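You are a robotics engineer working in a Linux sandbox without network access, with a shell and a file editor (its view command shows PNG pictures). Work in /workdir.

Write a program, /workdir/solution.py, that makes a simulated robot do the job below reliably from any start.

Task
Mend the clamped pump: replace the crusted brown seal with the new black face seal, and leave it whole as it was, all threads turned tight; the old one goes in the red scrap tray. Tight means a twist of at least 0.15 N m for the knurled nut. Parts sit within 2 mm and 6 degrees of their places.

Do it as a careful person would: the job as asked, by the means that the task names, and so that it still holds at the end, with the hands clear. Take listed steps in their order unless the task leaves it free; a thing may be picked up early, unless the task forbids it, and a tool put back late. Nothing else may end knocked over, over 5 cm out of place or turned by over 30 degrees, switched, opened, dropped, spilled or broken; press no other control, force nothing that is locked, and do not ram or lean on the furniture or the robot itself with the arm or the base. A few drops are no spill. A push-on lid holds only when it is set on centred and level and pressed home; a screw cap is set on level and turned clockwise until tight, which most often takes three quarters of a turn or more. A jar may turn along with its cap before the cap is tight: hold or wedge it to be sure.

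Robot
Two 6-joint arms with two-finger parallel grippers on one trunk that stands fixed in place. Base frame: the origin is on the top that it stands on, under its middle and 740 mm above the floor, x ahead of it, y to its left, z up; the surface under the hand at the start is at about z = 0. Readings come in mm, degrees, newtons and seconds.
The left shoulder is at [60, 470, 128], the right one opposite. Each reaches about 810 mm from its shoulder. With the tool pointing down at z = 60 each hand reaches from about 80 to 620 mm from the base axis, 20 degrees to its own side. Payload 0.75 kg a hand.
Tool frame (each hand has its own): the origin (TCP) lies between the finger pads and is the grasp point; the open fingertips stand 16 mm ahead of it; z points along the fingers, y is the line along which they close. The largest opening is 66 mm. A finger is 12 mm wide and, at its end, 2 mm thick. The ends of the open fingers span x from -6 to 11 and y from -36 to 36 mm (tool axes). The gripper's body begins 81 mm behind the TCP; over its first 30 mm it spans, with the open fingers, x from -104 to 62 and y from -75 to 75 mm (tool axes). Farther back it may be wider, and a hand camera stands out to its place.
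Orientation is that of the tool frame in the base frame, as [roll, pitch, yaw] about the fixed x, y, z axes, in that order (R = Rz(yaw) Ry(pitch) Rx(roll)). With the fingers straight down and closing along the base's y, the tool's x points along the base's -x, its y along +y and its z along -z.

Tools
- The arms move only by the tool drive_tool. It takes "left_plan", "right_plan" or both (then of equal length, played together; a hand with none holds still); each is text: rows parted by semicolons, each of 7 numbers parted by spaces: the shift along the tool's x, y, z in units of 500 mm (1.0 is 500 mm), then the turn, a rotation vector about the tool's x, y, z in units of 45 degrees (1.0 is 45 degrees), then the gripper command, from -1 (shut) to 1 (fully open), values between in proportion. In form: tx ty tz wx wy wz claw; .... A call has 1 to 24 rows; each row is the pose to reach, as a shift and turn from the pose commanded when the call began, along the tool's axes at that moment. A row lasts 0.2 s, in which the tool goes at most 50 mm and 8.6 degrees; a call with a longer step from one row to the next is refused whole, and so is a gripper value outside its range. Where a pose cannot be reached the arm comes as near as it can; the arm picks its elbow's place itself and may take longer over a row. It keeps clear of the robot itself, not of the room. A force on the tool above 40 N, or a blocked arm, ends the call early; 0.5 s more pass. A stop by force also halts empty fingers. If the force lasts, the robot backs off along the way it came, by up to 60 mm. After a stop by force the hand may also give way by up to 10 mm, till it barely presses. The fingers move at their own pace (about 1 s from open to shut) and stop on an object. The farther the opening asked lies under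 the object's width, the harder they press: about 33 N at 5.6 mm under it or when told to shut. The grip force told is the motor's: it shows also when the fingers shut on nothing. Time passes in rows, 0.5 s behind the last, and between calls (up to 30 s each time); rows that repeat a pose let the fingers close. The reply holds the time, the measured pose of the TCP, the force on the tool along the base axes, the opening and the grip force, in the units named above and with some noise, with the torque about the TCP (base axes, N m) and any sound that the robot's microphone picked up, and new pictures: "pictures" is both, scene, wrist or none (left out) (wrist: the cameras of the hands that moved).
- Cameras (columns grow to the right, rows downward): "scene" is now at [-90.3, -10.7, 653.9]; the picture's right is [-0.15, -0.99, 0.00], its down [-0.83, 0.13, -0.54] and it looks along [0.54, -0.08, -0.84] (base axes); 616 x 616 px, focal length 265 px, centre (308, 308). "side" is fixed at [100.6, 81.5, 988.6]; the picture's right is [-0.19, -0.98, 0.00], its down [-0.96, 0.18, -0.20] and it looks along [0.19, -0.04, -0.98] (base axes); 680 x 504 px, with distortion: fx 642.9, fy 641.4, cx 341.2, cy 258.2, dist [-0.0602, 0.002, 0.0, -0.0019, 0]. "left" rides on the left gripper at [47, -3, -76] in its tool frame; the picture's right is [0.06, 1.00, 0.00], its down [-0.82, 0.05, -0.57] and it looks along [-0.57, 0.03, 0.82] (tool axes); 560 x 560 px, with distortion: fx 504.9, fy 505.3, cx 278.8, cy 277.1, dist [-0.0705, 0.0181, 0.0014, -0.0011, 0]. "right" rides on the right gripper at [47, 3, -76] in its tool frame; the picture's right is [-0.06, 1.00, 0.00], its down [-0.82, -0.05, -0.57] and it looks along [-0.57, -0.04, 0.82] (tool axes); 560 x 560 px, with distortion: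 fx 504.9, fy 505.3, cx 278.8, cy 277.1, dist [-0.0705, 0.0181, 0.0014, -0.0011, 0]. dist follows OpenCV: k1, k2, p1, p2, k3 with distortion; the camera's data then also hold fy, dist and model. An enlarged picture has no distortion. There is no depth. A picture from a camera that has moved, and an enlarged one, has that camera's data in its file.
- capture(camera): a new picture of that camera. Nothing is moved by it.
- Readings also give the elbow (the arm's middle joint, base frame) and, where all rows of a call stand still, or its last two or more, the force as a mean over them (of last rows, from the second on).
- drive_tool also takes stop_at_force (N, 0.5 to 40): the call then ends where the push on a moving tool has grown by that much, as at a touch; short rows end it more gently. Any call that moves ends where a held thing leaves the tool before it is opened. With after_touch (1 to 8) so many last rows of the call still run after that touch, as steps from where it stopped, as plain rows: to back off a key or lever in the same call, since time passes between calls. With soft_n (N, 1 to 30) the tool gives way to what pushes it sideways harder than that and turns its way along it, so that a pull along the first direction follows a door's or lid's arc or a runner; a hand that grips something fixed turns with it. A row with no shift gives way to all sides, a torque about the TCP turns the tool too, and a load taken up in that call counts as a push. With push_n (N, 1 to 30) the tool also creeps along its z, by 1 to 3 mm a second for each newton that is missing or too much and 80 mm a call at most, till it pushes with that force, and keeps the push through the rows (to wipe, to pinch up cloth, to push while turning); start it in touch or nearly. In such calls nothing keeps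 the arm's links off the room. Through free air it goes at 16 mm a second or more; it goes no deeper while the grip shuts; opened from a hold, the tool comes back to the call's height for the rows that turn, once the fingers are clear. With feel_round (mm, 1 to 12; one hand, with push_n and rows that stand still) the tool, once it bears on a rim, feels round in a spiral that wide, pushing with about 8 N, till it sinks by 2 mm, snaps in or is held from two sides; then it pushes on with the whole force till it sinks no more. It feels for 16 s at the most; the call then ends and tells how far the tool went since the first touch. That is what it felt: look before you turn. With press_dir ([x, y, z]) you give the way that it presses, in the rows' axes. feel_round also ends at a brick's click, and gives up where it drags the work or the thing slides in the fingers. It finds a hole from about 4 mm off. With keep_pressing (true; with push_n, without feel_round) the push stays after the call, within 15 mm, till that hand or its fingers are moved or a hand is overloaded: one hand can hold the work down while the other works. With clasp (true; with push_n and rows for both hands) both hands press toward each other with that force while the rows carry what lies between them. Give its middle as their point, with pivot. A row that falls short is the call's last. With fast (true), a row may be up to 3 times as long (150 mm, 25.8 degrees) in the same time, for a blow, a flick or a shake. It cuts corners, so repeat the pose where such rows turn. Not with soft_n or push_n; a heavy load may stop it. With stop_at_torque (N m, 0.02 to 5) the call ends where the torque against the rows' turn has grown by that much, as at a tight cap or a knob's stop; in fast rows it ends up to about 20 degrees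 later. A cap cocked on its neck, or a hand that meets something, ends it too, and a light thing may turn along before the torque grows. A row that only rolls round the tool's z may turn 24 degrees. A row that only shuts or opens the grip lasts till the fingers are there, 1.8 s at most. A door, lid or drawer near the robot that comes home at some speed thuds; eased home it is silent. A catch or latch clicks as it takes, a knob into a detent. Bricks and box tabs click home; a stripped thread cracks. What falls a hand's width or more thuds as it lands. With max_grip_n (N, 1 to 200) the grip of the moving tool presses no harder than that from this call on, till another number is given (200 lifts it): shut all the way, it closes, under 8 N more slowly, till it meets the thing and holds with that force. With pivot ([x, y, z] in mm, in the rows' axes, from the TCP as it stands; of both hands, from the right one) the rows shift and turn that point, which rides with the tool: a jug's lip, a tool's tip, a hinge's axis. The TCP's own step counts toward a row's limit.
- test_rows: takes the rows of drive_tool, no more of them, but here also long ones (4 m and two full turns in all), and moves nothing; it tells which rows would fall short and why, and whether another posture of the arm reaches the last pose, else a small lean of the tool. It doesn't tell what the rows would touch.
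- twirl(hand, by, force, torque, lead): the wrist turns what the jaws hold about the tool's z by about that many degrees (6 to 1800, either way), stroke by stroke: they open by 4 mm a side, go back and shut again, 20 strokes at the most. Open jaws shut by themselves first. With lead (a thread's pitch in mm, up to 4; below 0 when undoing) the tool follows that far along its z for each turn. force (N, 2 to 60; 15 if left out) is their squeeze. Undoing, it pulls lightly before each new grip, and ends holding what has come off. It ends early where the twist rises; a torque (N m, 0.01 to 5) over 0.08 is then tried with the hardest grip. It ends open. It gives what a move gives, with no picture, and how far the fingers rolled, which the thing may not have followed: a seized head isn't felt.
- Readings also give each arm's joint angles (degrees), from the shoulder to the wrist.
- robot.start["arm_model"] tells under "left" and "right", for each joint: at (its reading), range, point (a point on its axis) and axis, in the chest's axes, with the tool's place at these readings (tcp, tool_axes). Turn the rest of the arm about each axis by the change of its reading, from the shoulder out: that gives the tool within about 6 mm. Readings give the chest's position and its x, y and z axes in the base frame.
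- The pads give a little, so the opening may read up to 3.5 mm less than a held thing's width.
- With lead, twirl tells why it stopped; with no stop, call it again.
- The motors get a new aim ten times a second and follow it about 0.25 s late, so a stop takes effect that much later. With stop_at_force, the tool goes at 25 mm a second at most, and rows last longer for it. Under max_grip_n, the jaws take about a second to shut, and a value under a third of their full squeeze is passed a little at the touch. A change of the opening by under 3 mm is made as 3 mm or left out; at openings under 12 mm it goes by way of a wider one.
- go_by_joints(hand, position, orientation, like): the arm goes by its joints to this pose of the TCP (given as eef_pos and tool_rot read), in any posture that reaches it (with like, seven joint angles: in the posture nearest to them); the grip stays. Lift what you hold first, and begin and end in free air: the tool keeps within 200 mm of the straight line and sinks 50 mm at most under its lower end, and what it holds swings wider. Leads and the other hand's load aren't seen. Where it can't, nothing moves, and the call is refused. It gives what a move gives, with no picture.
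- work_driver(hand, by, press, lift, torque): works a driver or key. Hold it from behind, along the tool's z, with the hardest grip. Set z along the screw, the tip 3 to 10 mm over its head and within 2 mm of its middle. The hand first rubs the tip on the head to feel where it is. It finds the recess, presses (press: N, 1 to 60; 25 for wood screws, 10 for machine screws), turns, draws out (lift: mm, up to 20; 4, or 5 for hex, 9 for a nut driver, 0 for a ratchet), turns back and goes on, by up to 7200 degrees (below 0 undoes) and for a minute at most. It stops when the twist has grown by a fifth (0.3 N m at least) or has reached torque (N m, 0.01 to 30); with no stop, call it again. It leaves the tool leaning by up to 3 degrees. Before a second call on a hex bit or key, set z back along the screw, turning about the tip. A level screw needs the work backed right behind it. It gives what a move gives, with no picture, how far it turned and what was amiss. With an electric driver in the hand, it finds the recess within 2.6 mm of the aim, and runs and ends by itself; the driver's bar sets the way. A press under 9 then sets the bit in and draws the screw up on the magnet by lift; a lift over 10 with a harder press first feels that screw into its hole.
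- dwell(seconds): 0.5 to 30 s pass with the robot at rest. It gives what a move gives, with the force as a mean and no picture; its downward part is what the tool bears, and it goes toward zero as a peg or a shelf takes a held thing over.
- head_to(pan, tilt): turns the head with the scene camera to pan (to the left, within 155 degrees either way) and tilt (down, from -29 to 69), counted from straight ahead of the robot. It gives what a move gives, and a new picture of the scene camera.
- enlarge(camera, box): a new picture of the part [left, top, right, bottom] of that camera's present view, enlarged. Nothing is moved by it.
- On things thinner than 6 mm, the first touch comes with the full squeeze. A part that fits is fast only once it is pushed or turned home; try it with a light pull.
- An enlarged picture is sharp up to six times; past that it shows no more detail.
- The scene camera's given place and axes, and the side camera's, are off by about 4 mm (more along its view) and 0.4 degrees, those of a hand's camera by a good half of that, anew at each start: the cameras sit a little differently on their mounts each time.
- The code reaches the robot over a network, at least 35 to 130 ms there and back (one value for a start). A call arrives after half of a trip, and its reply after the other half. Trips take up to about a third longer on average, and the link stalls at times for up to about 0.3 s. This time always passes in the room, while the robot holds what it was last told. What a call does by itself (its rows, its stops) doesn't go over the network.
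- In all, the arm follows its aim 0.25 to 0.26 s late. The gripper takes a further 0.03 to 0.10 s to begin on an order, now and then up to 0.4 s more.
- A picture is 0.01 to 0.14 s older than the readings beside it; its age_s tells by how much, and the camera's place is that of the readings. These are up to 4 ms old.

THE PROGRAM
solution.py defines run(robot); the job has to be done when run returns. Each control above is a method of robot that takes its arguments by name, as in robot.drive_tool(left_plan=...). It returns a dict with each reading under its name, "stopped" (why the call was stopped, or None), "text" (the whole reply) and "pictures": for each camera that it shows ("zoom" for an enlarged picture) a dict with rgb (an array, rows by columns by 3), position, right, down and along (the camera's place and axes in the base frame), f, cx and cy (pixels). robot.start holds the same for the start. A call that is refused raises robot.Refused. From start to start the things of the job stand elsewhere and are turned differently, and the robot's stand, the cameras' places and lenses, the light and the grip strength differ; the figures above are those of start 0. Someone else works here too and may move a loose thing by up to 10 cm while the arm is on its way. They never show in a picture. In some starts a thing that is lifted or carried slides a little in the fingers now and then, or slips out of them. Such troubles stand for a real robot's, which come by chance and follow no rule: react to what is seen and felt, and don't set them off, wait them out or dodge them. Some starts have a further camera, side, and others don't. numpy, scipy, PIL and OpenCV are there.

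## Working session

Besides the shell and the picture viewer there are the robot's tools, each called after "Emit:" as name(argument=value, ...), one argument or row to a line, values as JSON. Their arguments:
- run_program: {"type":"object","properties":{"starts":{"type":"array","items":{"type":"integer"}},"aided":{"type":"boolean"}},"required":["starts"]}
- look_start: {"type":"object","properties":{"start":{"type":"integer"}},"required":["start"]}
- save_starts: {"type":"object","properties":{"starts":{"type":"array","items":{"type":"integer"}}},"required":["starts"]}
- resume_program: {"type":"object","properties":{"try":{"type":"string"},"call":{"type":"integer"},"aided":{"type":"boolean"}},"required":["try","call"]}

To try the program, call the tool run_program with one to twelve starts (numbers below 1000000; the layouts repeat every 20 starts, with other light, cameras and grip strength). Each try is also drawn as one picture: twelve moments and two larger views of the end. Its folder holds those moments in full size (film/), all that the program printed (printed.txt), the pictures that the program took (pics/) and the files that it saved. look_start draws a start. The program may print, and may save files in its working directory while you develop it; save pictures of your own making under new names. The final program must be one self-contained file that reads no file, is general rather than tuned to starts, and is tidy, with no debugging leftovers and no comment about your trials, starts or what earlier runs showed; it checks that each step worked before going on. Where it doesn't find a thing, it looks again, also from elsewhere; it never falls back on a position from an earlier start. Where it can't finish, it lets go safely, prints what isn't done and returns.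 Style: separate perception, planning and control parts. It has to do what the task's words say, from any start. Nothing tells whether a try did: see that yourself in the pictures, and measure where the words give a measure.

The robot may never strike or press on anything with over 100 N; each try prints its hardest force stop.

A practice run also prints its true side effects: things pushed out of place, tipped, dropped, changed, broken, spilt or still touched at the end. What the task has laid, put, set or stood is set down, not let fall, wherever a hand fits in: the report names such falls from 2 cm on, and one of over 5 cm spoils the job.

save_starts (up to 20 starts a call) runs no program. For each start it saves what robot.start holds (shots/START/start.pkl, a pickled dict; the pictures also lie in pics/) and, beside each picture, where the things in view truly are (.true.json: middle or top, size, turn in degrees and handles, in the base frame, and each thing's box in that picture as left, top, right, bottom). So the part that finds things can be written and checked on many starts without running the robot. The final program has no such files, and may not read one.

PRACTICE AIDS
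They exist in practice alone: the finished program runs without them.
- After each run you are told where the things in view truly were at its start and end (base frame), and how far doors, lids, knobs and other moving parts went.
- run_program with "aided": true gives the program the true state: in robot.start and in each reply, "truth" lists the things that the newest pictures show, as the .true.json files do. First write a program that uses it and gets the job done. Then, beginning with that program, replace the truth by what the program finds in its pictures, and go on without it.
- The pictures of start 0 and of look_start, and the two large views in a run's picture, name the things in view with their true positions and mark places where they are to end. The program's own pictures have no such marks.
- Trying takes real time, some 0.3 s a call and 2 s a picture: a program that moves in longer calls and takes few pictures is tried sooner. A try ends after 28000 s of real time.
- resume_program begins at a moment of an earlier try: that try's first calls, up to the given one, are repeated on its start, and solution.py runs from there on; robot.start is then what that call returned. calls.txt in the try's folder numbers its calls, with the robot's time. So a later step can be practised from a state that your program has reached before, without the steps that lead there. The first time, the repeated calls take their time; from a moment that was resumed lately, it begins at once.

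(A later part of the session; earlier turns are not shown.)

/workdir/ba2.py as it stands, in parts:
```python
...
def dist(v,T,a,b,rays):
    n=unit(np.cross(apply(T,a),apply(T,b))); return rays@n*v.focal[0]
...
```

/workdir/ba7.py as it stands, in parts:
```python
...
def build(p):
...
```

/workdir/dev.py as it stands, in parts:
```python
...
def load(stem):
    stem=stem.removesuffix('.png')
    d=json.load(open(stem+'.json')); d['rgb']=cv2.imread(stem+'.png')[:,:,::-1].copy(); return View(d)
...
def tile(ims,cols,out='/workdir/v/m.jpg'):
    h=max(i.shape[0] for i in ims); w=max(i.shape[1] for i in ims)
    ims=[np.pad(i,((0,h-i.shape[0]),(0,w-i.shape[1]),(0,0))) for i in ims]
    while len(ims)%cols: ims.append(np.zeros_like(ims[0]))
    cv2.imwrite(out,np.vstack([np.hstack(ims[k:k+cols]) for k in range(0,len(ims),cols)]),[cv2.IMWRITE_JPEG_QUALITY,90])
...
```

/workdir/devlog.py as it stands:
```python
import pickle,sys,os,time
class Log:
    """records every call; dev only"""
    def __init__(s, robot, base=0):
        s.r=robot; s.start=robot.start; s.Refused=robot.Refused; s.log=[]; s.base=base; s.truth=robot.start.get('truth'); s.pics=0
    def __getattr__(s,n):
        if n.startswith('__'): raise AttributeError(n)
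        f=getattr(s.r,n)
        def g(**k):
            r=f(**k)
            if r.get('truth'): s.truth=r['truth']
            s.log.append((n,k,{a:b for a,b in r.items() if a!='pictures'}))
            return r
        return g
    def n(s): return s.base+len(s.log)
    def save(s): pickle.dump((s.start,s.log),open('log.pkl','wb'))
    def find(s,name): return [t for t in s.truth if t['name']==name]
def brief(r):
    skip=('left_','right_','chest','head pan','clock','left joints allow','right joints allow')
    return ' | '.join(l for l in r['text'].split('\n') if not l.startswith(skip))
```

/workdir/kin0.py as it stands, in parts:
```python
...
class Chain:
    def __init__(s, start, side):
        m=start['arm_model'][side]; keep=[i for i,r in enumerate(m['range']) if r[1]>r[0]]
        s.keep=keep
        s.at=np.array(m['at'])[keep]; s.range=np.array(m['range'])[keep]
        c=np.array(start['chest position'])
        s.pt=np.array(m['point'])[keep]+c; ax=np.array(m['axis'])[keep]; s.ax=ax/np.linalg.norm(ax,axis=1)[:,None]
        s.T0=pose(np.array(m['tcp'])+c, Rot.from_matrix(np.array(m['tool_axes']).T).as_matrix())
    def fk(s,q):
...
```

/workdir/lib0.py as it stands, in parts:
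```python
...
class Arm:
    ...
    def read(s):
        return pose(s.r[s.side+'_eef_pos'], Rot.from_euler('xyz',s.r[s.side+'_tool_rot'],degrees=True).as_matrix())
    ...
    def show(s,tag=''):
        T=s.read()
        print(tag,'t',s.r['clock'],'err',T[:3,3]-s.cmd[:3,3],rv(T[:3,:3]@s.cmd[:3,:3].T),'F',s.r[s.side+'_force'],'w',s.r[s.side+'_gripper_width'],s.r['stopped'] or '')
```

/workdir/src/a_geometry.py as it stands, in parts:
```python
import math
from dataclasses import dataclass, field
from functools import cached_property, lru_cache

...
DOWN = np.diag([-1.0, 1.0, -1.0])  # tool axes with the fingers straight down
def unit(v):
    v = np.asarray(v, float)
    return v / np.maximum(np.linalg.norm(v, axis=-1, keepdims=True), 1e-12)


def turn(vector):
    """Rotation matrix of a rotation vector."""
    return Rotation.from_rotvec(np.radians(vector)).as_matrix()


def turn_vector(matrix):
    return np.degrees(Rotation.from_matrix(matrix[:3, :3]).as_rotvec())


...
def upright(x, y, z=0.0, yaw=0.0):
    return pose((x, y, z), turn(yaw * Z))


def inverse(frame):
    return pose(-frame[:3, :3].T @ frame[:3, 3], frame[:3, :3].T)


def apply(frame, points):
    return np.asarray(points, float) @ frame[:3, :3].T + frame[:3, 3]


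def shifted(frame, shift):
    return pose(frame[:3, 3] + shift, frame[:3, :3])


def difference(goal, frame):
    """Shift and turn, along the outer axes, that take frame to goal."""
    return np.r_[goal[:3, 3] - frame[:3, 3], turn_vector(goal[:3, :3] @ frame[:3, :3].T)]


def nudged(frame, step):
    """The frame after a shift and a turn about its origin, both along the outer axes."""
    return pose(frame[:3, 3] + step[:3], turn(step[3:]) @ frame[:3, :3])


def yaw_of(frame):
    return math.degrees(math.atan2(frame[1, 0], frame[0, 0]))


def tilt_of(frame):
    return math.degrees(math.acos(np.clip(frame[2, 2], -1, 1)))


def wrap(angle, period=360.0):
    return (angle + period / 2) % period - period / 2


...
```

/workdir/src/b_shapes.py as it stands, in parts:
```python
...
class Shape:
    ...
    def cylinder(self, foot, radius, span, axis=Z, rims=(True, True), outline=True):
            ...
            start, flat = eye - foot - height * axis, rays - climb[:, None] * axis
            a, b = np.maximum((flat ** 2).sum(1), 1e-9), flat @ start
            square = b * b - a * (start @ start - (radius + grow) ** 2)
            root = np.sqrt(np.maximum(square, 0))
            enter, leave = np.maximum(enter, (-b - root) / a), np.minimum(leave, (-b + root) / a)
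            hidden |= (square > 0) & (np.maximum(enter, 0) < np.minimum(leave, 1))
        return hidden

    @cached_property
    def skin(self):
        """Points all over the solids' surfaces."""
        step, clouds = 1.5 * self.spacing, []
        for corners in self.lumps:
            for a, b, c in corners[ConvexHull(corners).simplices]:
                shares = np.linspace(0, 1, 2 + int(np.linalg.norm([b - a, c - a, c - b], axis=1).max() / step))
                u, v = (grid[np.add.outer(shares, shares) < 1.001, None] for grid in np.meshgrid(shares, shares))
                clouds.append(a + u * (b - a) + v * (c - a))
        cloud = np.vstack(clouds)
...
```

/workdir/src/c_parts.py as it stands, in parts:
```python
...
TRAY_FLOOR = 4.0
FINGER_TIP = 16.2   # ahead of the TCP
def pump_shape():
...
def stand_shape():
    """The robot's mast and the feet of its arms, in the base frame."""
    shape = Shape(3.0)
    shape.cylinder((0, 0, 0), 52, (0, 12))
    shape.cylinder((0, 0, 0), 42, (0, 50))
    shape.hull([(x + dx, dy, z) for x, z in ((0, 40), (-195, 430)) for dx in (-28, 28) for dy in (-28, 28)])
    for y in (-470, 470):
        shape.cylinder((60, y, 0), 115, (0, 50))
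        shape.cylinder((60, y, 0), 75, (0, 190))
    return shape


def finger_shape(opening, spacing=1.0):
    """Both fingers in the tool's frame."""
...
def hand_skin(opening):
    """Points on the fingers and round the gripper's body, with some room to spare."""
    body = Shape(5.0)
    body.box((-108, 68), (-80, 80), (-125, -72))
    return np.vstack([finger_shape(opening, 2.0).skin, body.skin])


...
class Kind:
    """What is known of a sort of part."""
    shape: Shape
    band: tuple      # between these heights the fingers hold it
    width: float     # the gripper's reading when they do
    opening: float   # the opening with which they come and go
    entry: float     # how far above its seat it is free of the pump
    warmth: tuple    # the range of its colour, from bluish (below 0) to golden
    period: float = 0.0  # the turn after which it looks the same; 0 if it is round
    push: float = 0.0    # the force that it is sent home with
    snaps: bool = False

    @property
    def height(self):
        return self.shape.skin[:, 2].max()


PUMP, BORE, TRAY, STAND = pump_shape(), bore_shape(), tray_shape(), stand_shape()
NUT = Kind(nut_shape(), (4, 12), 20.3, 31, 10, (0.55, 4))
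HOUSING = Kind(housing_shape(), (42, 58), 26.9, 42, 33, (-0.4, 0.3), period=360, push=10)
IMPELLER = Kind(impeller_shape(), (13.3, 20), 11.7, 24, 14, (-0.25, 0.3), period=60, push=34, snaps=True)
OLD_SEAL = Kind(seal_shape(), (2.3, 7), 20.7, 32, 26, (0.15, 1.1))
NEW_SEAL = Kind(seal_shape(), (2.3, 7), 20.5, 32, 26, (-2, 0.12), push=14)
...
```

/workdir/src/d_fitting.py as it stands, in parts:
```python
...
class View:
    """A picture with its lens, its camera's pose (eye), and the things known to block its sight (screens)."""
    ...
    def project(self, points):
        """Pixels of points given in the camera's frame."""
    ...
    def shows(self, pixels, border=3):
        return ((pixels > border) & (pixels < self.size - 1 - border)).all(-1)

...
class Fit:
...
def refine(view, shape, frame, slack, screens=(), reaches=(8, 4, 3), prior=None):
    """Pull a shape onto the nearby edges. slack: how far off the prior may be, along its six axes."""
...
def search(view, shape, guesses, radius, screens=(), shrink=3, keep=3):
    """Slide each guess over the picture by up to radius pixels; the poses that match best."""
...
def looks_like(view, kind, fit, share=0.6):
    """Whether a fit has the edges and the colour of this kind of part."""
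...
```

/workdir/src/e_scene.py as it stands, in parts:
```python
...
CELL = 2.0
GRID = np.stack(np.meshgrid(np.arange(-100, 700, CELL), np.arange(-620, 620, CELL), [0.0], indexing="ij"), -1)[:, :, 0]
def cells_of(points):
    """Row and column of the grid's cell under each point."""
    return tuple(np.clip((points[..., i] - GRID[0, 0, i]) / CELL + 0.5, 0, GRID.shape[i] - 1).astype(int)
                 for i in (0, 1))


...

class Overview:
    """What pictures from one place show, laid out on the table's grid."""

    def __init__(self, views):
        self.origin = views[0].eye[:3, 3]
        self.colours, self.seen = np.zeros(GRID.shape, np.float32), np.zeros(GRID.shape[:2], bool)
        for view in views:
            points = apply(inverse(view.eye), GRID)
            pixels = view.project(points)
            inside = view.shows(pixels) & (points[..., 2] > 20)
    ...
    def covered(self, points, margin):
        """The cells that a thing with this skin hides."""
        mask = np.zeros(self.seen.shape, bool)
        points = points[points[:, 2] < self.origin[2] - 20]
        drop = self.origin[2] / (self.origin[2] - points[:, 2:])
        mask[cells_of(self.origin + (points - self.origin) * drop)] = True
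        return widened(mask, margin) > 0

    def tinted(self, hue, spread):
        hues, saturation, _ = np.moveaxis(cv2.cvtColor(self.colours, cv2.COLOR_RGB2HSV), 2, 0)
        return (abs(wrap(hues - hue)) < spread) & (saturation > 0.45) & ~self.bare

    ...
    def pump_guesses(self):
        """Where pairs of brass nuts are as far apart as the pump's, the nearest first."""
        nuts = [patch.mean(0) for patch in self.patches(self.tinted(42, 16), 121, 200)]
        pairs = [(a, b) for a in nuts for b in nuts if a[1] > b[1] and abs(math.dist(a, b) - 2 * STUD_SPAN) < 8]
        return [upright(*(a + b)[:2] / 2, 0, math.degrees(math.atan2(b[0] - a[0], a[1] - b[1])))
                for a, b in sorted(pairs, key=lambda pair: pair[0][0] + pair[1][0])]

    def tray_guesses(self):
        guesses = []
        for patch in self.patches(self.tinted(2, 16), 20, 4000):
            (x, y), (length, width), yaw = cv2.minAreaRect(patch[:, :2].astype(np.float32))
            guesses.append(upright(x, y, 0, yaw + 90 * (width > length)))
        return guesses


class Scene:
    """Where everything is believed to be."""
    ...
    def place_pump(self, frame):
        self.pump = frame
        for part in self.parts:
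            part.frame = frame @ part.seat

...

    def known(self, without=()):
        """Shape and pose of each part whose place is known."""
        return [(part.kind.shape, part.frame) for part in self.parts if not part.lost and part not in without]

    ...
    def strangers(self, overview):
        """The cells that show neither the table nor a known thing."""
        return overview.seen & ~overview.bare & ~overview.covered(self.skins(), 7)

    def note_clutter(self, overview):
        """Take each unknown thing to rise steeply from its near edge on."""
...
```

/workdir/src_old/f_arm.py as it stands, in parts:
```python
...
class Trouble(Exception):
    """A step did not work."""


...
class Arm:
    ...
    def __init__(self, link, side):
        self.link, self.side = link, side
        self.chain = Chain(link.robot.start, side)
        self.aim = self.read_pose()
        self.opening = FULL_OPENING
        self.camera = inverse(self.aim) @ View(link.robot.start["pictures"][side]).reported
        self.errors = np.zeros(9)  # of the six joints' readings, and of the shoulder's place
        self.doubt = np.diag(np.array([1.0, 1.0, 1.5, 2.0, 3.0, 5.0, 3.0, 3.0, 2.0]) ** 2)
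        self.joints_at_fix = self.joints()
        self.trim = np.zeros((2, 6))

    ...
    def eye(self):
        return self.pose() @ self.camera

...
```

View /workdir/v/m.jpg

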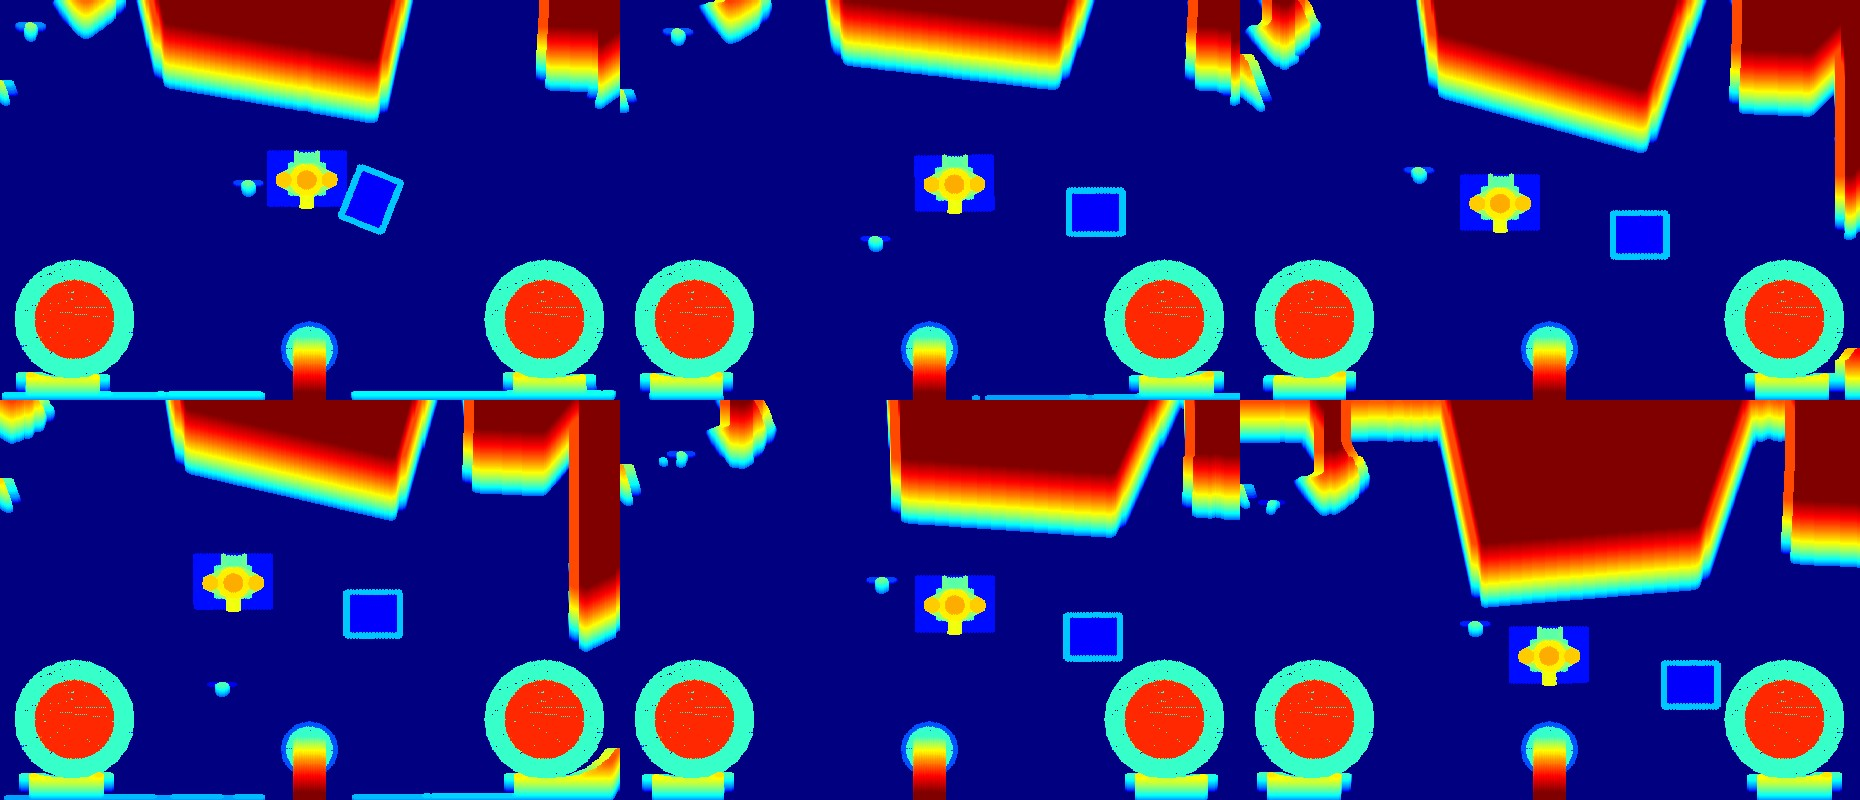

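```bash
cd /workdir
python3 - <<'E'
p='src/c_parts.py'; s=open(p).read()
s=s.replace("shape.cylinder((0, 0, 0), 42, (0, 50))","shape.cylinder((0, 0, 0), 42, (0, 62))")
s=s.replace("    entry: float     # how far above its seat it is free of the pump\n","    gates: tuple     # heights over its seat just above where it meets the shaft or the studs\n")
s=s.replace("31, 10, (0.55","31, (13,), (0.55").replace("42, 33, (-0.4","42, (36, 21), (-0.4").replace("24, 14, (-0.25","24, (17,), (-0.25").replace("32, 26, (","32, (29,), (")
s=s.replace('''    @property
    def height''','''    @cached_property
    def height''')
open(p,'w').write(s)
E
cat > src/f_planning.py <<'E'
from e_scene import *
# ======================================================================
# Planning: kinematics
# ======================================================================

class Trouble(Exception):
    """A step did not work."""


class Chain:
    """An arm's kinematics, and what has been learnt of the errors in its readings."""

    STRAIGHT_ELBOW = 11.2
    MOST_STRETCH = 592.0  # from the shoulder to the wrist

    def __init__(self, start, side):
        model, chest = start["arm_model"][side], np.array(start["chest position"])
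        self.used = [i for i, (low, high) in enumerate(model["range"]) if high > low]
        self.rest = np.array(model["at"])[self.used]
        self.limits = np.array(model["range"])[self.used]
        self.points = np.array(model["point"])[self.used] + chest
        self.axes = unit(np.array(model["axis"])[self.used])
        self.tool = pose(model["tcp"] + chest, Rotation.from_matrix(np.array(model["tool_axes"]).T).as_matrix())
        self.shoulder, elbow, wrist = self.points[[1, 2, 4]]
        self.lengths = math.dist(self.shoulder, elbow), math.dist(elbow, wrist), math.dist(wrist, self.tool[:3, 3])
        self.errors = np.zeros(9)  # of the six joints' readings, and of the shoulder's place
        self.doubt = np.diag(np.array([1.0, 1.0, 1.5, 2.0, 3.0, 5.0, 6.0, 6.0, 3.0]) ** 2)

    def forward(self, joints):
        """The tool's pose as the robot reads it, and how it shifts and turns with each joint."""
        frame, points, axes = np.eye(4), [], []
        for point, axis, swing in zip(self.points, self.axes, turn(self.axes * (joints - self.rest)[:, None])):
            points.append(apply(frame, point))
            axes.append(frame[:3, :3] @ axis)
            frame = frame @ pose(point - swing @ point, swing)
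        frame = frame @ self.tool
        return frame, np.vstack([np.radians(np.cross(axes, frame[:3, 3] - points)).T, np.transpose(axes)])

    def pose_at(self, joints, errors=None):
        """The tool's true pose."""
        errors = self.errors if errors is None else errors
        return shifted(self.forward(joints + errors[:6])[0], errors[6:])

    def solve(self, goal, seed):
        """The joint angles near the seed that give this true pose, or None if it is out of reach."""
        joints, goal = seed + self.errors[:6], shifted(goal, -self.errors[6:])
        for _ in range(30):
            frame, jacobian = self.forward(joints)
            error = difference(goal, frame)
            if abs(error).max() < 0.005:
                joints = joints - self.errors[:6]
                return joints if (abs(joints - self.limits.mean(1)) < np.ptp(self.limits, axis=1) / 2 - 3).all() else None
            step = np.linalg.solve(jacobian.T @ jacobian + 1e-3 * np.eye(6), jacobian.T @ error)
            joints += step * min(1, 20 / abs(step).max())
            joints[2] = max(joints[2], self.STRAIGHT_ELBOW + 6)
        return None

    def strain(self, tools):
        """How near each tool pose is to the end of the reach (inf: beyond it), and how far the hand is rolled."""
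        upper, fore, hand = self.lengths
        away = tools[..., :3, 3] - hand * tools[..., :3, 2] - self.shoulder
        stretch, level = np.linalg.norm(away, axis=-1), np.linalg.norm(away[..., :2], axis=-1)
        outward = unit(away * (1, 1, 0))
        fold = np.arccos(np.clip((fore ** 2 + stretch ** 2 - upper ** 2) / (2 * fore * stretch), -1, 1))
        slope = (np.arctan2(away[..., 2], level) - fold)[..., None]
        forearm = np.cos(slope) * outward + np.sin(slope) * Z
        bend = np.degrees(np.arccos(np.clip((forearm * tools[..., :3, 2]).sum(-1), -1, 1)))
        roll = np.degrees(np.arctan2((outward * tools[..., :3, 1]).sum(-1), -(outward * tools[..., :3, 0]).sum(-1)))
        able = (stretch < self.MOST_STRETCH) & (level > 160) & (bend > 25) & (bend < 116)
        return np.where(able, (np.maximum(stretch - 540, 0) / 25) ** 2, np.inf), roll

    def posture(self, goal):
        """The joint angles, elbow up, that give this pose."""
        away = goal[:3, 3] - self.lengths[2] * goal[:3, 2] - self.shoulder
        seed = np.array([math.degrees(math.atan2(away[1], away[0])) * self.axes[0, 2], 15, 75, 0, 90, 0.0])
        seed[5] = turn_vector(self.forward(seed)[0][:3, :3].T @ goal[:3, :3])[2] * self.roll_sense
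        joints = self.solve(goal, seed)
        if joints is None:
            raise Trouble(f"the place {goal[:3, 3].round()} is out of reach")
        return joints

    @property
    def roll_sense(self):
        """Whether the last joint turns about the tool's z or against it."""
        return np.sign(self.axes[5] @ self.tool[:3, 2])

    def raised(self, joints, lift):
        """The posture with the tool higher by lift, leaning outward as far as that takes; or None."""
        tool = shifted(self.pose_at(joints), lift * Z)
        axis = np.cross(unit((tool[:3, 3] - self.shoulder) * (1, 1, 0)), Z)
        for lean in range(0, 36, 5):
            leaning = nudged(tool, np.r_[0, 0, 0, lean * axis])
            if lift == 0 or np.isfinite(self.strain(leaning)[0]):
                return self.solve(leaning, joints)
        return None

    def drift(self, travel):
        """The errors change with the posture: grow the doubt for a move of so many degrees."""
        self.doubt += np.diag(np.r_[[0.01] * 3, [0.03] * 3, [0.15] * 3] ** 2 * (1 + min(travel, 120) / 2))

    def learn(self, joints, seen, place, noise):
        """Kalman update: in this posture a thing was seen at that pose from the tool, and it is at this place."""
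        def miss(errors):
            return difference(inverse(place) @ self.pose_at(joints, errors) @ seen, np.eye(4))

        before = self.errors.copy()
        for _ in range(3):
            now = miss(self.errors)
            slope = np.column_stack([(miss(self.errors + 0.01 * way) - now) / 0.01 for way in np.eye(9)])
            gain = self.doubt @ slope.T @ np.linalg.inv(slope @ self.doubt @ slope.T + noise)
            self.errors = before - gain @ (now + slope @ (before - self.errors))
        self.doubt = (np.eye(9) - gain @ slope) @ self.doubt


# ======================================================================
# Planning: grasps, places and routes
# ======================================================================

AZIMUTHS = np.arange(0, 360, 15)
TILTS = np.arange(-32, 33, 8)  # about the line along which the fingers close
PAD_MIDDLE = 2.0               # along the tool's x


def stance(anchor, azimuth=0.0, tilt=0.0):
    """The tool pointing down with this point of it at the origin."""
    axes = turn(azimuth * Z) @ DOWN @ turn(tilt * Y)
    return pose(-axes @ anchor, axes)


@lru_cache
def grasps_of(kind):
    """The tool's poses in the frame of the part that it holds, by tilt and azimuth."""
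    low, high = kind.band
    anchor = (PAD_MIDDLE, 0, FINGER_TIP - (high - low) / 2)
    return np.array([[shifted(stance(anchor, azimuth, tilt), ((low + high) / 2 + 0.05 * abs(tilt)) * Z)
                      for azimuth in AZIMUTHS] for tilt in TILTS])


def overlap(relief, tools, skin):
    """How much higher each tool pose would have to be for its skin to clear the relief."""
    points = skin @ np.swapaxes(tools[..., :3, :3], -1, -2) + tools[..., None, :3, 3]
    return (relief[cells_of(points)] - points[..., 2]).max(-1)


@dataclass
class Transfer:
    cost: float = np.inf
    side: str = ""
    grasp: np.ndarray = None  # the tool in the part's frame
    goal: np.ndarray = None   # the part's pose at the end
    final: bool = True        # whether that is where it was wanted, or a stop on its way


def cheapest(transfers):
    return min(transfers, key=lambda transfer: transfer.cost, default=Transfer())


class Planner:
    def __init__(self, scene, chains):
        self.scene, self.chains = scene, chains
        self.tried = []  # tool poses that led to trouble

    def costs(self, side, tools, lift, opening, without=()):
        """How poor each of these tool poses is, to be come to from lift above; and the hand's roll in it."""
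        chain = self.chains[side]
        strain, roll = chain.strain(tools)
        cost = np.maximum(strain, chain.strain(pose(lift * Z) @ tools)[0]) + (roll / 110) ** 2
        cost[abs(roll) > 145] = np.inf
        able = np.isfinite(cost)
        if able.any():
            tight, wide = (overlap(self.scene.relief(margin, without), tools[able], hand_skin(opening))
                           for margin in (2, 12))
            cost[able] += np.where(tight > 0, np.inf, np.clip(wide - max(wide.min(), 0), 0, 15) / 5)
        for tool in self.tried:
            near = np.linalg.norm(tools[..., :3, 3] - tool[:3, 3], axis=-1) < 30
            cost += 2 * near * np.maximum(tools[..., :3, 0] @ tool[:3, 0], 0) ** 8
        return cost, roll

    def grasp_costs(self, side, part, frame, on_pump):
        lift = part.kind.gates[0] + 12 if on_pump else 35
        return self.costs(side, frame @ grasps_of(part.kind), lift, part.kind.opening, [part])

    def paired(self, side, part, here, there, goal, keep_yaw=False):
        """The best grasp, given the grasp costs at both ends."""
        total = here[0][:, :, None] + there[0][:, None] + abs(here[1][:, :, None] - there[1][:, None]) / 150
        total += (TILTS[:, None, None] / 11) ** 2
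        if keep_yaw:
            total += np.where(np.eye(len(AZIMUTHS)), 0, np.inf)
        tilt, first, last = np.unravel_index(total.argmin(), total.shape)
        spin = upright(0, 0, 0, AZIMUTHS[last] - AZIMUTHS[first])
        return Transfer(total.min(), side, grasps_of(part.kind)[tilt, first], goal @ spin)

    def spots(self, part, near):
        """Places on the table with room for a part and the fingers, the nearest to a point first."""
        free = self.scene.free & (self.scene.relief(2, [part]) < 1)
        room = CELL * cv2.distanceTransform(free.astype(np.uint8), cv2.DIST_L2, 5)
        needed = np.linalg.norm(part.kind.shape.skin[:, :2], axis=1).max() + 30
        points = GRID[::10, ::10][(room > needed)[::10, ::10]]
        points = points[points[:, 0] > 70]
        return points[np.argsort(np.linalg.norm(points - near * (1, 1, 0), axis=1))]

    def to_table(self, part, sides, onward=None):
        """A transfer to a free spot; onward tells what it costs to go on from there."""
        start, best = part.frame[:3, 3], Transfer()
        for side in sides:
            here = self.grasp_costs(side, part, part.frame, part.mounted)
            for point in self.spots(part, start)[:400]:
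                way = math.dist(point[:2], start[:2]) / 40
                if way + here[0].min() >= best.cost:
                    break
                spot = pose(point)
                option = self.paired(side, part, here, self.grasp_costs(side, part, spot, False), spot)
                option.cost += way
                if onward and option.cost < best.cost:
                    option.cost += onward(option.goal)
                best = cheapest([best, option])
        return best

    def to_place(self, part, goal, on_pump):
        """A transfer to the goal, or to a spot on the way where no one arm and grasp will do."""
        keep_yaw = on_pump and part.kind.period > 0
        theres = {side: self.grasp_costs(side, part, goal, on_pump) for side in self.chains}

        def direct(frame, mounted=False):
            return cheapest(self.paired(side, part, self.grasp_costs(side, part, frame, mounted), there, goal, keep_yaw)
                            for side, there in theres.items() if np.isfinite(there[0].min()))

        best = direct(part.frame, part.mounted)
        if best.cost > 16:
            relay = self.to_table(part, self.chains, lambda frame: direct(frame).cost)
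            relay.final = False
            best = cheapest([best, relay])
        return best

    def lookout(self, side, point, distance, opening):
        """A tool pose that points at a place from a distance, and its cost."""
        tools = np.array([[shifted(stance((0, 0, distance), azimuth, tilt), point) for azimuth in AZIMUTHS]
                          for tilt in TILTS])
        cost = self.costs(side, tools, 5, opening)[0] + (TILTS[:, None] / 16) ** 2
        cost[overlap(self.scene.relief(20), tools, hand_skin(opening)) > -20] = np.inf
        return tools.reshape(-1, 4, 4)[cost.argmin()], cost.min()

    def turner(self, nut):
        """The side whose hand best turns all the way round over this nut."""
        tools = np.array([nut.frame @ shifted(stance((0, 0, FINGER_TIP), azimuth), 12 * Z) for azimuth in AZIMUTHS])
        if overlap(self.scene.relief(2, [nut]), tools, hand_skin(NUT.opening)).max() > 0:
            raise Trouble(f"there is no room to turn the {nut.name}")
        return min(self.chains, key=lambda side: math.dist(self.chains[side].shoulder, nut.frame[:3, 3]))

    def route(self, side, start, end, skin, without=()):
        """The two postures, above the start and the end, between which the lowest clear way leads."""
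        chain, relief = self.chains[side], self.scene.relief(12, without)

        def clear(joints):
            return joints is not None and overlap(relief, chain.pose_at(joints), skin) < -8

        def lifted(joints):
            return [(lift, up) for lift in range(0, 250, 12) if clear(up := chain.raised(joints, lift))]

        pairs = itertools.product(lifted(start), lifted(end))
        for (_, first), (_, last) in sorted(pairs, key=lambda pair: pair[0][0] + pair[1][0]):
            count = 3 + int(max(abs(last - first)[:3].max() / 1.5, abs(last - first).max() / 8))
            if all(clear(first + share * (last - first)) for share in np.arange(1, count) * 0.618034 % 1):
                return first, last
        raise Trouble(f"the {side} arm has no clear way")


E
sed -i 's/^import math$/import itertools\nimport math/' src/a_geometry.py
cat > src/g_arm.py <<'E'
from f_planning import *
# ======================================================================
# Control: the arms
# ======================================================================

FULL_OPENING = 66.0


class Link:
    """The robot's controls, with its latest readings."""

    def __init__(self, robot):
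        self.robot, self.readings = robot, robot.start

    def call(self, control, **arguments):
        try:
            reply = getattr(self.robot, control)(**arguments)
        except self.robot.Refused as refusal:
            raise Trouble(f"{control} was refused: {refusal}") from refusal
        if "left_eef_pos" in reply:
            self.readings = reply
        return reply

    def picture(self, camera, box=None):
        if box is None:
            return View(self.call("capture", camera=camera)["pictures"][camera])
        return View(self.call("enlarge", camera=camera, box=[int(edge) for edge in box])["pictures"]["zoom"])


class Arm:
    """One arm. Its poses are true poses: the readings, corrected by what its camera has seen."""

    GIVE = np.array([0.2, 0.2, 0.25, 0.8, 0.8, 0.8])  # of each joint, in degrees for a newton metre

    def __init__(self, link, side):
        self.link, self.side = link, side
        self.chain = Chain(link.robot.start, side)
        self.aim = self.read_pose()  # what the motors were last told
        self.opening = FULL_OPENING
        self.camera = inverse(self.aim) @ View(link.robot.start["pictures"][side]).reported
        self.trim = np.zeros((2, 6))
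        self.joints_at_fix = self.joints()
        self.calibrated = self.parked = False
        self.part = self.held = None  # what it holds, and its pose in the tool's frame

    def reading(self, name):
        return self.link.readings[f"{self.side}_{name}"]

    def read_pose(self):
        return pose(self.reading("eef_pos"), Rotation.from_euler("xyz", self.reading("tool_rot"), True).as_matrix())

    def joints(self):
        """The joint angles, sharpened by the reading of the tool's pose."""
        coarse = np.array(self.reading("joint angles"))[self.chain.used]
        frame, jacobian = self.chain.forward(coarse)
        weights = np.r_[[10] * 3, [15] * 3, [8] * 6]
        error = np.r_[difference(self.read_pose(), frame), np.zeros(6)]
        system = np.vstack([jacobian, np.eye(6)]) * weights[:, None]
        return coarse + np.linalg.lstsq(system, error * weights, rcond=None)[0]

    def pose(self):
        return self.chain.pose_at(self.joints())

    def width(self):
        return self.reading("gripper_width")

    def twist(self):
        """The torque against a clockwise turn of the hand."""
        return -float(self.read_pose()[:3, 2] @ self.reading("wrist_torque"))

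    def look(self):
        view = self.link.picture(self.side)
        view.eye = self.pose() @ self.camera
        view.screens = [(finger_shape(self.width()), inverse(self.camera))]
        return view

    def correct(self, view, fit, place, loose=(0, 0, 0, 0, 0, 0)):
        """Learn where the arm is from the fit of a thing whose place is known, but for so much along each axis."""
        joints = self.joints()
        self.chain.drift(abs(joints - self.joints_at_fix).max())
        self.joints_at_fix = joints
        noise = np.linalg.inv(fit.information + 1e-4 * np.eye(6)) + np.diag(np.square(np.add(loose, 0.04)))
        self.chain.learn(joints, self.camera @ fit.frame, place, noise)
        view.eye = self.pose() @ self.camera

    def leads(self, joints):
        """How far each joint's aim has to lie ahead of it, against friction and sag: going down, going up."""
        reach = math.dist(self.chain.forward(joints)[0][:2, 3], self.chain.shoulder[:2])
        return self.trim + [[-0.12, -0.0055 * reach, -0.76, -0.16, -0.3, -0.15],
                            [0.12, 0.55 - 0.0017 * reach, 0.12, 0.16, 0.22, 0.15]]

    def aim_for(self, joints, ways=0):
        """The aim that brings the joints here while they turn these ways (-1, 0 or 1)."""
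        low, high = self.leads(joints)
        return self.chain.forward(joints + (low + high) / 2 + ways * (high - low) / 2)[0]

    def drive(self, aims, **options):
        """Send these aims as rows. Tells whether the stop that was asked for ended them."""
        claw = np.clip(2 * self.opening / FULL_OPENING - 1, -1, 1)
        self.parked = False
        for first in range(0, len(aims), 24):
            steps = [inverse(self.aim) @ aim for aim in aims[first:first + 24]]
            rows = [[*(step[:3, 3] / 500), *(turn_vector(step) / 45), claw] for step in steps]
            plan = "; ".join(" ".join(f"{value:.6f}" for value in row) for row in rows)
            reply = self.link.call("drive_tool", **{f"{self.side}_plan": plan}, **options)
            self.aim = aims[first + len(steps) - 1]
            if reply["stopped"] or "out of reach" in reply["text"]:
                self.anchor()
                if "stop_at_torque" in options and "torque grew" in str(reply["stopped"]):
                    return True
                raise Trouble(f"the {self.side} arm stopped: {reply['stopped'] or 'out of reach'}")
        return False

    def anchor(self):
        """Give the arm a known aim that keeps it where it is."""
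        self.trim[:] = 0
        self.aim = self.aim_for(self.joints())
        self.link.call("go_by_joints", hand=self.side, position=self.aim[:3, 3].tolist(),
                       orientation=Rotation.from_matrix(self.aim[:3, :3]).as_euler("xyz", True).tolist(),
                       like=self.reading("joint angles"))

    def stations(self, start, end, step, straight=True):
        """Postures, a row apart, from one to another: with the TCP on a straight line, or joint by joint."""
        first, last = self.chain.pose_at(start)[:3, 3], self.chain.pose_at(end)[:3, 3]
        swing = abs(end - start)
        count = max(1, math.ceil(max(math.dist(first, last) / step, (swing[:5].max() + swing[5]) / 6)))
        path = []
        for share in np.arange(1, count + 1) / count:
            joints = start + share * (end - start)
            if straight:
                joints = self.chain.solve(pose(first + share * (last - first), self.chain.pose_at(joints)[:3, :3]), joints)
            if joints is None:
                raise Trouble(f"the {self.side} arm can't reach along its way")
            path.append(joints)
        return path

    def follow(self, path, learn=True):
        """Go through these postures, with each joint's aim ahead of it by its friction."""
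        ways, aims = np.zeros(6), []
        for before, joints in zip([self.joints()] + path, path):
            ways = np.where(abs(joints - before) > 0.03 / len(path), np.sign(joints - before), ways)
            aims.append(self.aim_for(joints, ways))
        self.drive(rows_through(self.aim, aims + [aims[-1]] * 2 + [self.aim_for(path[-1])]))
        if learn:
            miss = np.clip(path[-1] - self.joints(), -0.6, 0.6)
            self.trim += miss * (0.15 * abs(ways) + 0.3 * np.array([ways < 0, ways > 0]))

    def move(self, goal, step=15.0, learn=True):
        """Go straight to a pose nearby."""
        start = self.joints()
        end = self.chain.solve(goal, start)
        if end is None:
            raise Trouble(f"the {self.side} arm can't reach {goal[:3, 3].round()}")
        self.follow(self.stations(start, end, step), learn)

    def is_at(self, goal, within, height, point=(0, 0, FINGER_TIP)):
        """Whether this point of the tool lies where it should, sideways and in height, and the tool is true."""
        now = self.pose()
        miss = apply(goal, point) - apply(now, point)
        return math.hypot(*miss[:2]) < within and abs(miss[2]) < height and \
            np.linalg.norm(difference(goal, now)[3:]) < within + 0.2

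    def settle(self, goal, within=0.5, height=1.0, point=(0, 0, FINGER_TIP)):
        for _ in range(6):
            if self.is_at(goal, within, height, point):
                return
            self.move(goal, step=6)

    def lower(self, goal):
        """Go down toward the goal and past it until something bears the tool; tells how far above the goal."""
        height = self.pose()[2, 3] - goal[2, 3]
        for level in np.arange(height - 4.5, -25, -4.5):
            before = height
            self.move(shifted(goal, level * Z), step=2.5, learn=False)
            height = self.pose()[2, 3] - goal[2, 3]
            if height - level > 4 and before - height < 1.2:
                break
        return height

    def press(self, force):
        """Bear down on what the tool touches, without tilting it. Tells whether a snap was heard."""
        joints = self.joints()
        torques = -force * np.degrees(self.chain.forward(joints)[1][2]) / 1000
        aim = self.aim_for(joints, np.sign(torques) * (abs(torques) > 0.1 * force))
        aim = nudged(aim, self.chain.forward(joints)[1] @ (self.GIVE * torques))
        self.drive(rows_through(self.aim, [aim] * 2, 6))
        return "snap" in self.link.readings["text"]

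    def relax(self):
        self.drive(rows_through(self.aim, [self.aim_for(self.joints())], 10))

    def roll_to(self, angle, step=22.0, **options):
        """Turn only the hand, till it is rolled clockwise by this angle from its middle."""
        by = angle - self.rolled()
        count = max(1, math.ceil(abs(by) / step))
        return self.drive([self.aim @ upright(0, 0, 0, by * (i + 1) / count) for i in range(count)], **options)

    def rolled(self):
        return self.joints()[5] * self.chain.roll_sense

    def grip(self, opening, force=200):
        self.opening = opening
        self.drive([self.aim] * 2, max_grip_n=force)
        return self.width()


def rows_through(start, aims, longest=45.0):
    """These aims, with more between those that are too far apart for one row."""
    rows = []
    for before, aim in zip([start] + aims, aims):
        step = difference(aim, before)
        count = max(1, math.ceil(max(np.linalg.norm(step[:3]) / longest, np.linalg.norm(step[3:]) / 8.2)))
        rows += [nudged(before, step * (i + 1) / count) for i in range(count)]
    return rows


E
cat > src/h_watch.py <<'E'
from g_arm import *
# ======================================================================
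# Control: looking
# ======================================================================

def spun(frame, kind, most=180):
    """The pose turned about its own axis in steps, as far as that changes how this kind of part looks."""
    if not kind.period:
        return [frame]
    steps = int(min(most, kind.period / 2) // 6)
    return [frame @ upright(0, 0, 0, 6 * i) for i in sorted(range(-steps, steps + 1), key=abs)]


def levelled(frame, height=0.0):
    return upright(frame[0, 3], frame[1, 3], height, yaw_of(frame))


class Watch:
    """Keeps the scene up to date with the head's and the hands' cameras."""

    def __init__(self, link, scene):
        self.link, self.scene, self.head = link, scene, None

    # ---- with the head

    def turn_head(self, pan=0, tilt=60):
        self.head = View(self.link.call("head_to", pan=pan, tilt=tilt)["pictures"]["scene"])

    def enlarged(self, points, border=0):
        """An enlarged picture of the head's camera that takes in these points."""
        pixels = self.head.project(apply(inverse(self.head.eye), points))
        box = np.r_[pixels.min(0) - border, pixels.max(0) + border]
        return self.link.picture("scene", np.clip(box, 0, np.tile(self.head.size, 2)))

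    def survey(self):
        """Look the table over; the arms have to be out of the way."""
        scene = self.scene
        overview = Overview([self.enlarged([(x, side * y, 0) for x in (-60, 680) for y in (-20, 480)])
                             for side in (-1, 1)])
        if scene.pump is None:
            self.find_pump(overview)
        self.find_tray(overview)
        for part in scene.parts:
            if not part.lost and not part.mounted:
                part.lost = not overview.shows(apply(part.frame, part.kind.shape.skin))
        for part in scene.parts:
            if part.lost:
                self.find_part(overview, part)
        scene.note_clutter(overview)

    def find_pump(self, overview):
        for guess in overview.pump_guesses()[:4]:
            view = self.enlarged([apply(guess, 60 * Z)], 52)
            guesses = [guess @ upright(0, 0, 0, yaw + half) for yaw in (-4, 0, 4) for half in (0, 180)]
            fit = match(view, self.scene.pump_shape(), guesses, 8, [5, 5, 3, 0.3, 0.3, 3])
            if fit.share > 0.65:
                return self.scene.place_pump(upright(*guess[:2, 3], 0, yaw_of(view.eye @ fit.frame)))
        raise Trouble("the pump is not in sight")

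    def find_tray(self, overview):
        guesses = overview.tray_guesses()
        if not guesses:
            raise Trouble("the scrap tray is not in sight")
        self.scene.tray = guesses[0]

    def find_part(self, overview, part):
        scene, kind = self.scene, part.kind
        area = ConvexHull(kind.shape.skin[:, :2]).volume
        patches = overview.patches(scene.strangers(overview), kind.height / 2, 0.3 * area)
        points = [patch.mean(0) for patch in patches if len(patch) * CELL ** 2 < 2.5 * area]
        for point in sorted(points, key=lambda point: math.dist(point, part.frame[:3, 3]))[:4]:
            view = self.enlarged([point], 52)
            fit = match(view, kind.shape, spun(upright(*point[:2]), kind), 10 + kind.height / 3, [4, 4, 2, 1, 1, 4])
            if looks_like(view, kind, fit):
                part.frame = levelled(grounded(view.eye @ fit.frame, kind.shape, view.eye))
                part.lost = part.mounted = False
                return

    # ---- with a hand

    def check_fingers(self, arm):
        """Where the camera sits relative to the fingers, and how well they show."""
        view, shape, frame = arm.look(), finger_shape(arm.width()), inverse(arm.camera)
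        fits = [refine(view, shape, start, [2.5] * 3 + [0.25] * 3, prior=frame)
                for start in search(view, shape, [frame], 45, shrink=2)]
        return max(fits, key=lambda fit: fit.count, default=Fit(frame))

    def fix(self, arm, view, first=False):
        """Learn where the arm is from the pump in its picture."""
        scene = self.scene
        guesses = [scene.pump @ upright(0, 0, 0, yaw) for yaw in (range(-12, 13, 4) if first else [0])]
        others = scene.known(without=[arm.part, scene.housing] if scene.housing.mounted else [arm.part])
        fit = match(view, scene.pump_shape(), guesses, 45 if first else 10, [10] * 3 + [4 if first else 1.5] * 3, others)
        if fit.share < 0.55 or fit.count < 60:
            raise Trouble(f"the {arm.side} hand doesn't make out the pump")
        arm.correct(view, fit, scene.pump)

    def locate(self, arm, part, radius):
        """See exactly where a part is that should be within radius of its known place."""
        scene, kind, view = self.scene, part.kind, arm.look()
        if part.mounted:
            self.fix(arm, view)
        others = [(PUMP, scene.pump), *scene.known(without=[part])]
        guesses = spun(part.frame, kind, 0 if part.mounted or radius < 10 else 12)
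        fit = match(view, kind.shape, guesses, 6 if part.mounted else radius, [4, 4, 4, 1.5, 1.5, 4], others)
        if not looks_like(view, kind, fit):
            part.lost, part.mounted = True, False
            raise Trouble(f"the {part.name} is not where it was")
        if part.mounted:
            seat = scene.pump @ part.seat
            offset = difference(view.eye @ fit.frame, seat)
            part.frame = shifted(seat, (kind is NUT) * np.clip(offset[2], 0, 6) * Z)
            return offset
        floor = scene.floor(view.eye @ fit.frame)
        arm.correct(view, fit, levelled(view.eye @ fit.frame, floor), (100, 100, 0.3, 0.5, 0.5, 100))
        part.frame = levelled(view.eye @ fit.frame, (view.eye @ fit.frame)[2, 3])
        return None

    def regard(self, arm):
        """See how the part lies in the hand; gives the picture."""
        part, view = arm.part, arm.look()
        tool = view.eye @ inverse(arm.camera)
        fit = match(view, part.kind.shape, spun(tool @ arm.held, part.kind, 30), 6, [2, 2, 2, 2, 2, 3])
        if not looks_like(view, part.kind, fit):
            raise Trouble(f"the {part.name} doesn't show well in the hand")
        arm.held = arm.camera @ fit.frame
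        view.screens.append((part.kind.shape, fit.frame))
        return view


E
cat > src/i_skills.py <<'E'
from h_watch import *
# ======================================================================
# Control: handling the parts
# ======================================================================

class Hands:
    """Both arms at work, one at a time."""

    def __init__(self, link, scene, watch):
        self.scene, self.watch = scene, watch
        self.arms = {side: Arm(link, side) for side in ("left", "right")}
        self.planner = Planner(scene, {side: arm.chain for side, arm in self.arms.items()})

    def travel(self, arm, goal, step=25.0):
        """Go to a pose, over what is in the way."""
        skin = hand_skin(max(arm.opening, round(arm.width())))
        if arm.part:
            skin = np.vstack([skin, apply(arm.held, arm.part.kind.shape.skin)])
        start, end = arm.joints(), arm.chain.posture(goal)
        first, last = start, end
        if self.scene.pump is not None:
            first, last = self.planner.route(arm.side, start, end, skin, [arm.part])
        arm.follow(arm.stations(start, first, step / 2) + arm.stations(first, last, step, straight=False)
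                   + arm.stations(last, end, step / 2))
        if not arm.is_at(goal, 12, 15):
            raise Trouble(f"the {arm.side} arm didn't get to {goal[:3, 3].round()}")

    def parking(self, arm, azimuth=0.0):
        return shifted(stance((0, 0, FINGER_TIP), azimuth), (260, math.copysign(380, arm.chain.shoulder[1]), 275))

    def park(self, but=None):
        for arm in self.arms.values():
            if arm is not but and not arm.parked:
                self.travel(arm, self.parking(arm), 35)
                arm.parked = True

    def take(self, side):
        """The arm of this side, calibrated, with the other one out of its way."""
        arm = self.arms[side]
        self.park(but=arm)
        if not arm.calibrated:
            self.calibrate(arm)
        return arm

    def calibrate(self, arm):
        """Find how the camera sits, then see the pump from near by."""
        fits, inward = [], -np.sign(arm.chain.shoulder[1])
        for azimuth, opening in ((45, 56), (45, 36), (75, 56), (75, 36), (15, 56), (105, 46)):
            arm.opening = opening
            self.travel(arm, self.parking(arm, inward * azimuth))
            arm.grip(opening)
            fits = sorted(fits + [self.watch.check_fingers(arm)], key=lambda fit: -fit.share)[:2]
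            if len(fits) == 2 and fits[1].share > 0.92:
                break
        if fits[1].share < 0.7:
            raise Trouble(f"the {arm.side} hand's camera doesn't make out its fingers")
        arm.camera = inverse(nudged(fits[0].frame, difference(fits[1].frame, fits[0].frame) / 2))
        arm.opening = 50
        for distance in (150, 110):
            tool, cost = self.planner.lookout(arm.side, apply(self.scene.pump, 60 * Z), distance, arm.opening)
            if np.isfinite(cost):
                self.travel(arm, tool)
                self.watch.fix(arm, arm.look(), first=not arm.calibrated)
                arm.calibrated = True
        if not arm.calibrated:
            raise Trouble(f"the {arm.side} hand can't get a view of the pump")

    def pick(self, arm, part, grasp):
        kind, arm.opening = part.kind, part.kind.opening
        over = kind.height - kind.band[0]
        self.travel(arm, shifted(part.frame @ grasp, (over + 22) * Z))
        self.watch.locate(arm, part, 25)
        arm.move(shifted(part.frame @ grasp, (over + 6) * Z), step=8)
        self.watch.locate(arm, part, 6)
        tool = part.frame @ grasp
        arm.move(tool, step=5)
        arm.settle(tool, 0.6, 0.7)
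        if not arm.is_at(tool, 2, 2):
            raise Trouble(f"the fingers don't get down to the {part.name}")
        arm.part, arm.held = part, inverse(arm.pose()) @ part.frame
        if abs(arm.grip(0) - kind.width) > 2:
            raise Trouble(f"the fingers don't hold the {part.name} as they should")
        lift = kind.gates[0] + 6 if part.mounted else 15
        arm.move(shifted(tool, lift * Z), step=6, learn=False)
        if arm.pose()[2, 3] - tool[2, 3] < lift - 8:
            raise Trouble(f"the {part.name} doesn't come off")
        part.mounted = False
        self.watch.regard(arm)

    def release(self, arm):
        """Let go of a part that is borne by something, and draw back."""
        part = arm.part
        arm.relax()
        part.frame, arm.part = arm.pose() @ arm.held, None
        arm.grip(part.kind.opening)
        arm.move(shifted(arm.pose(), (part.kind.height - part.kind.band[0] + 10) * Z), step=6)

    def set_down(self, arm, goal):
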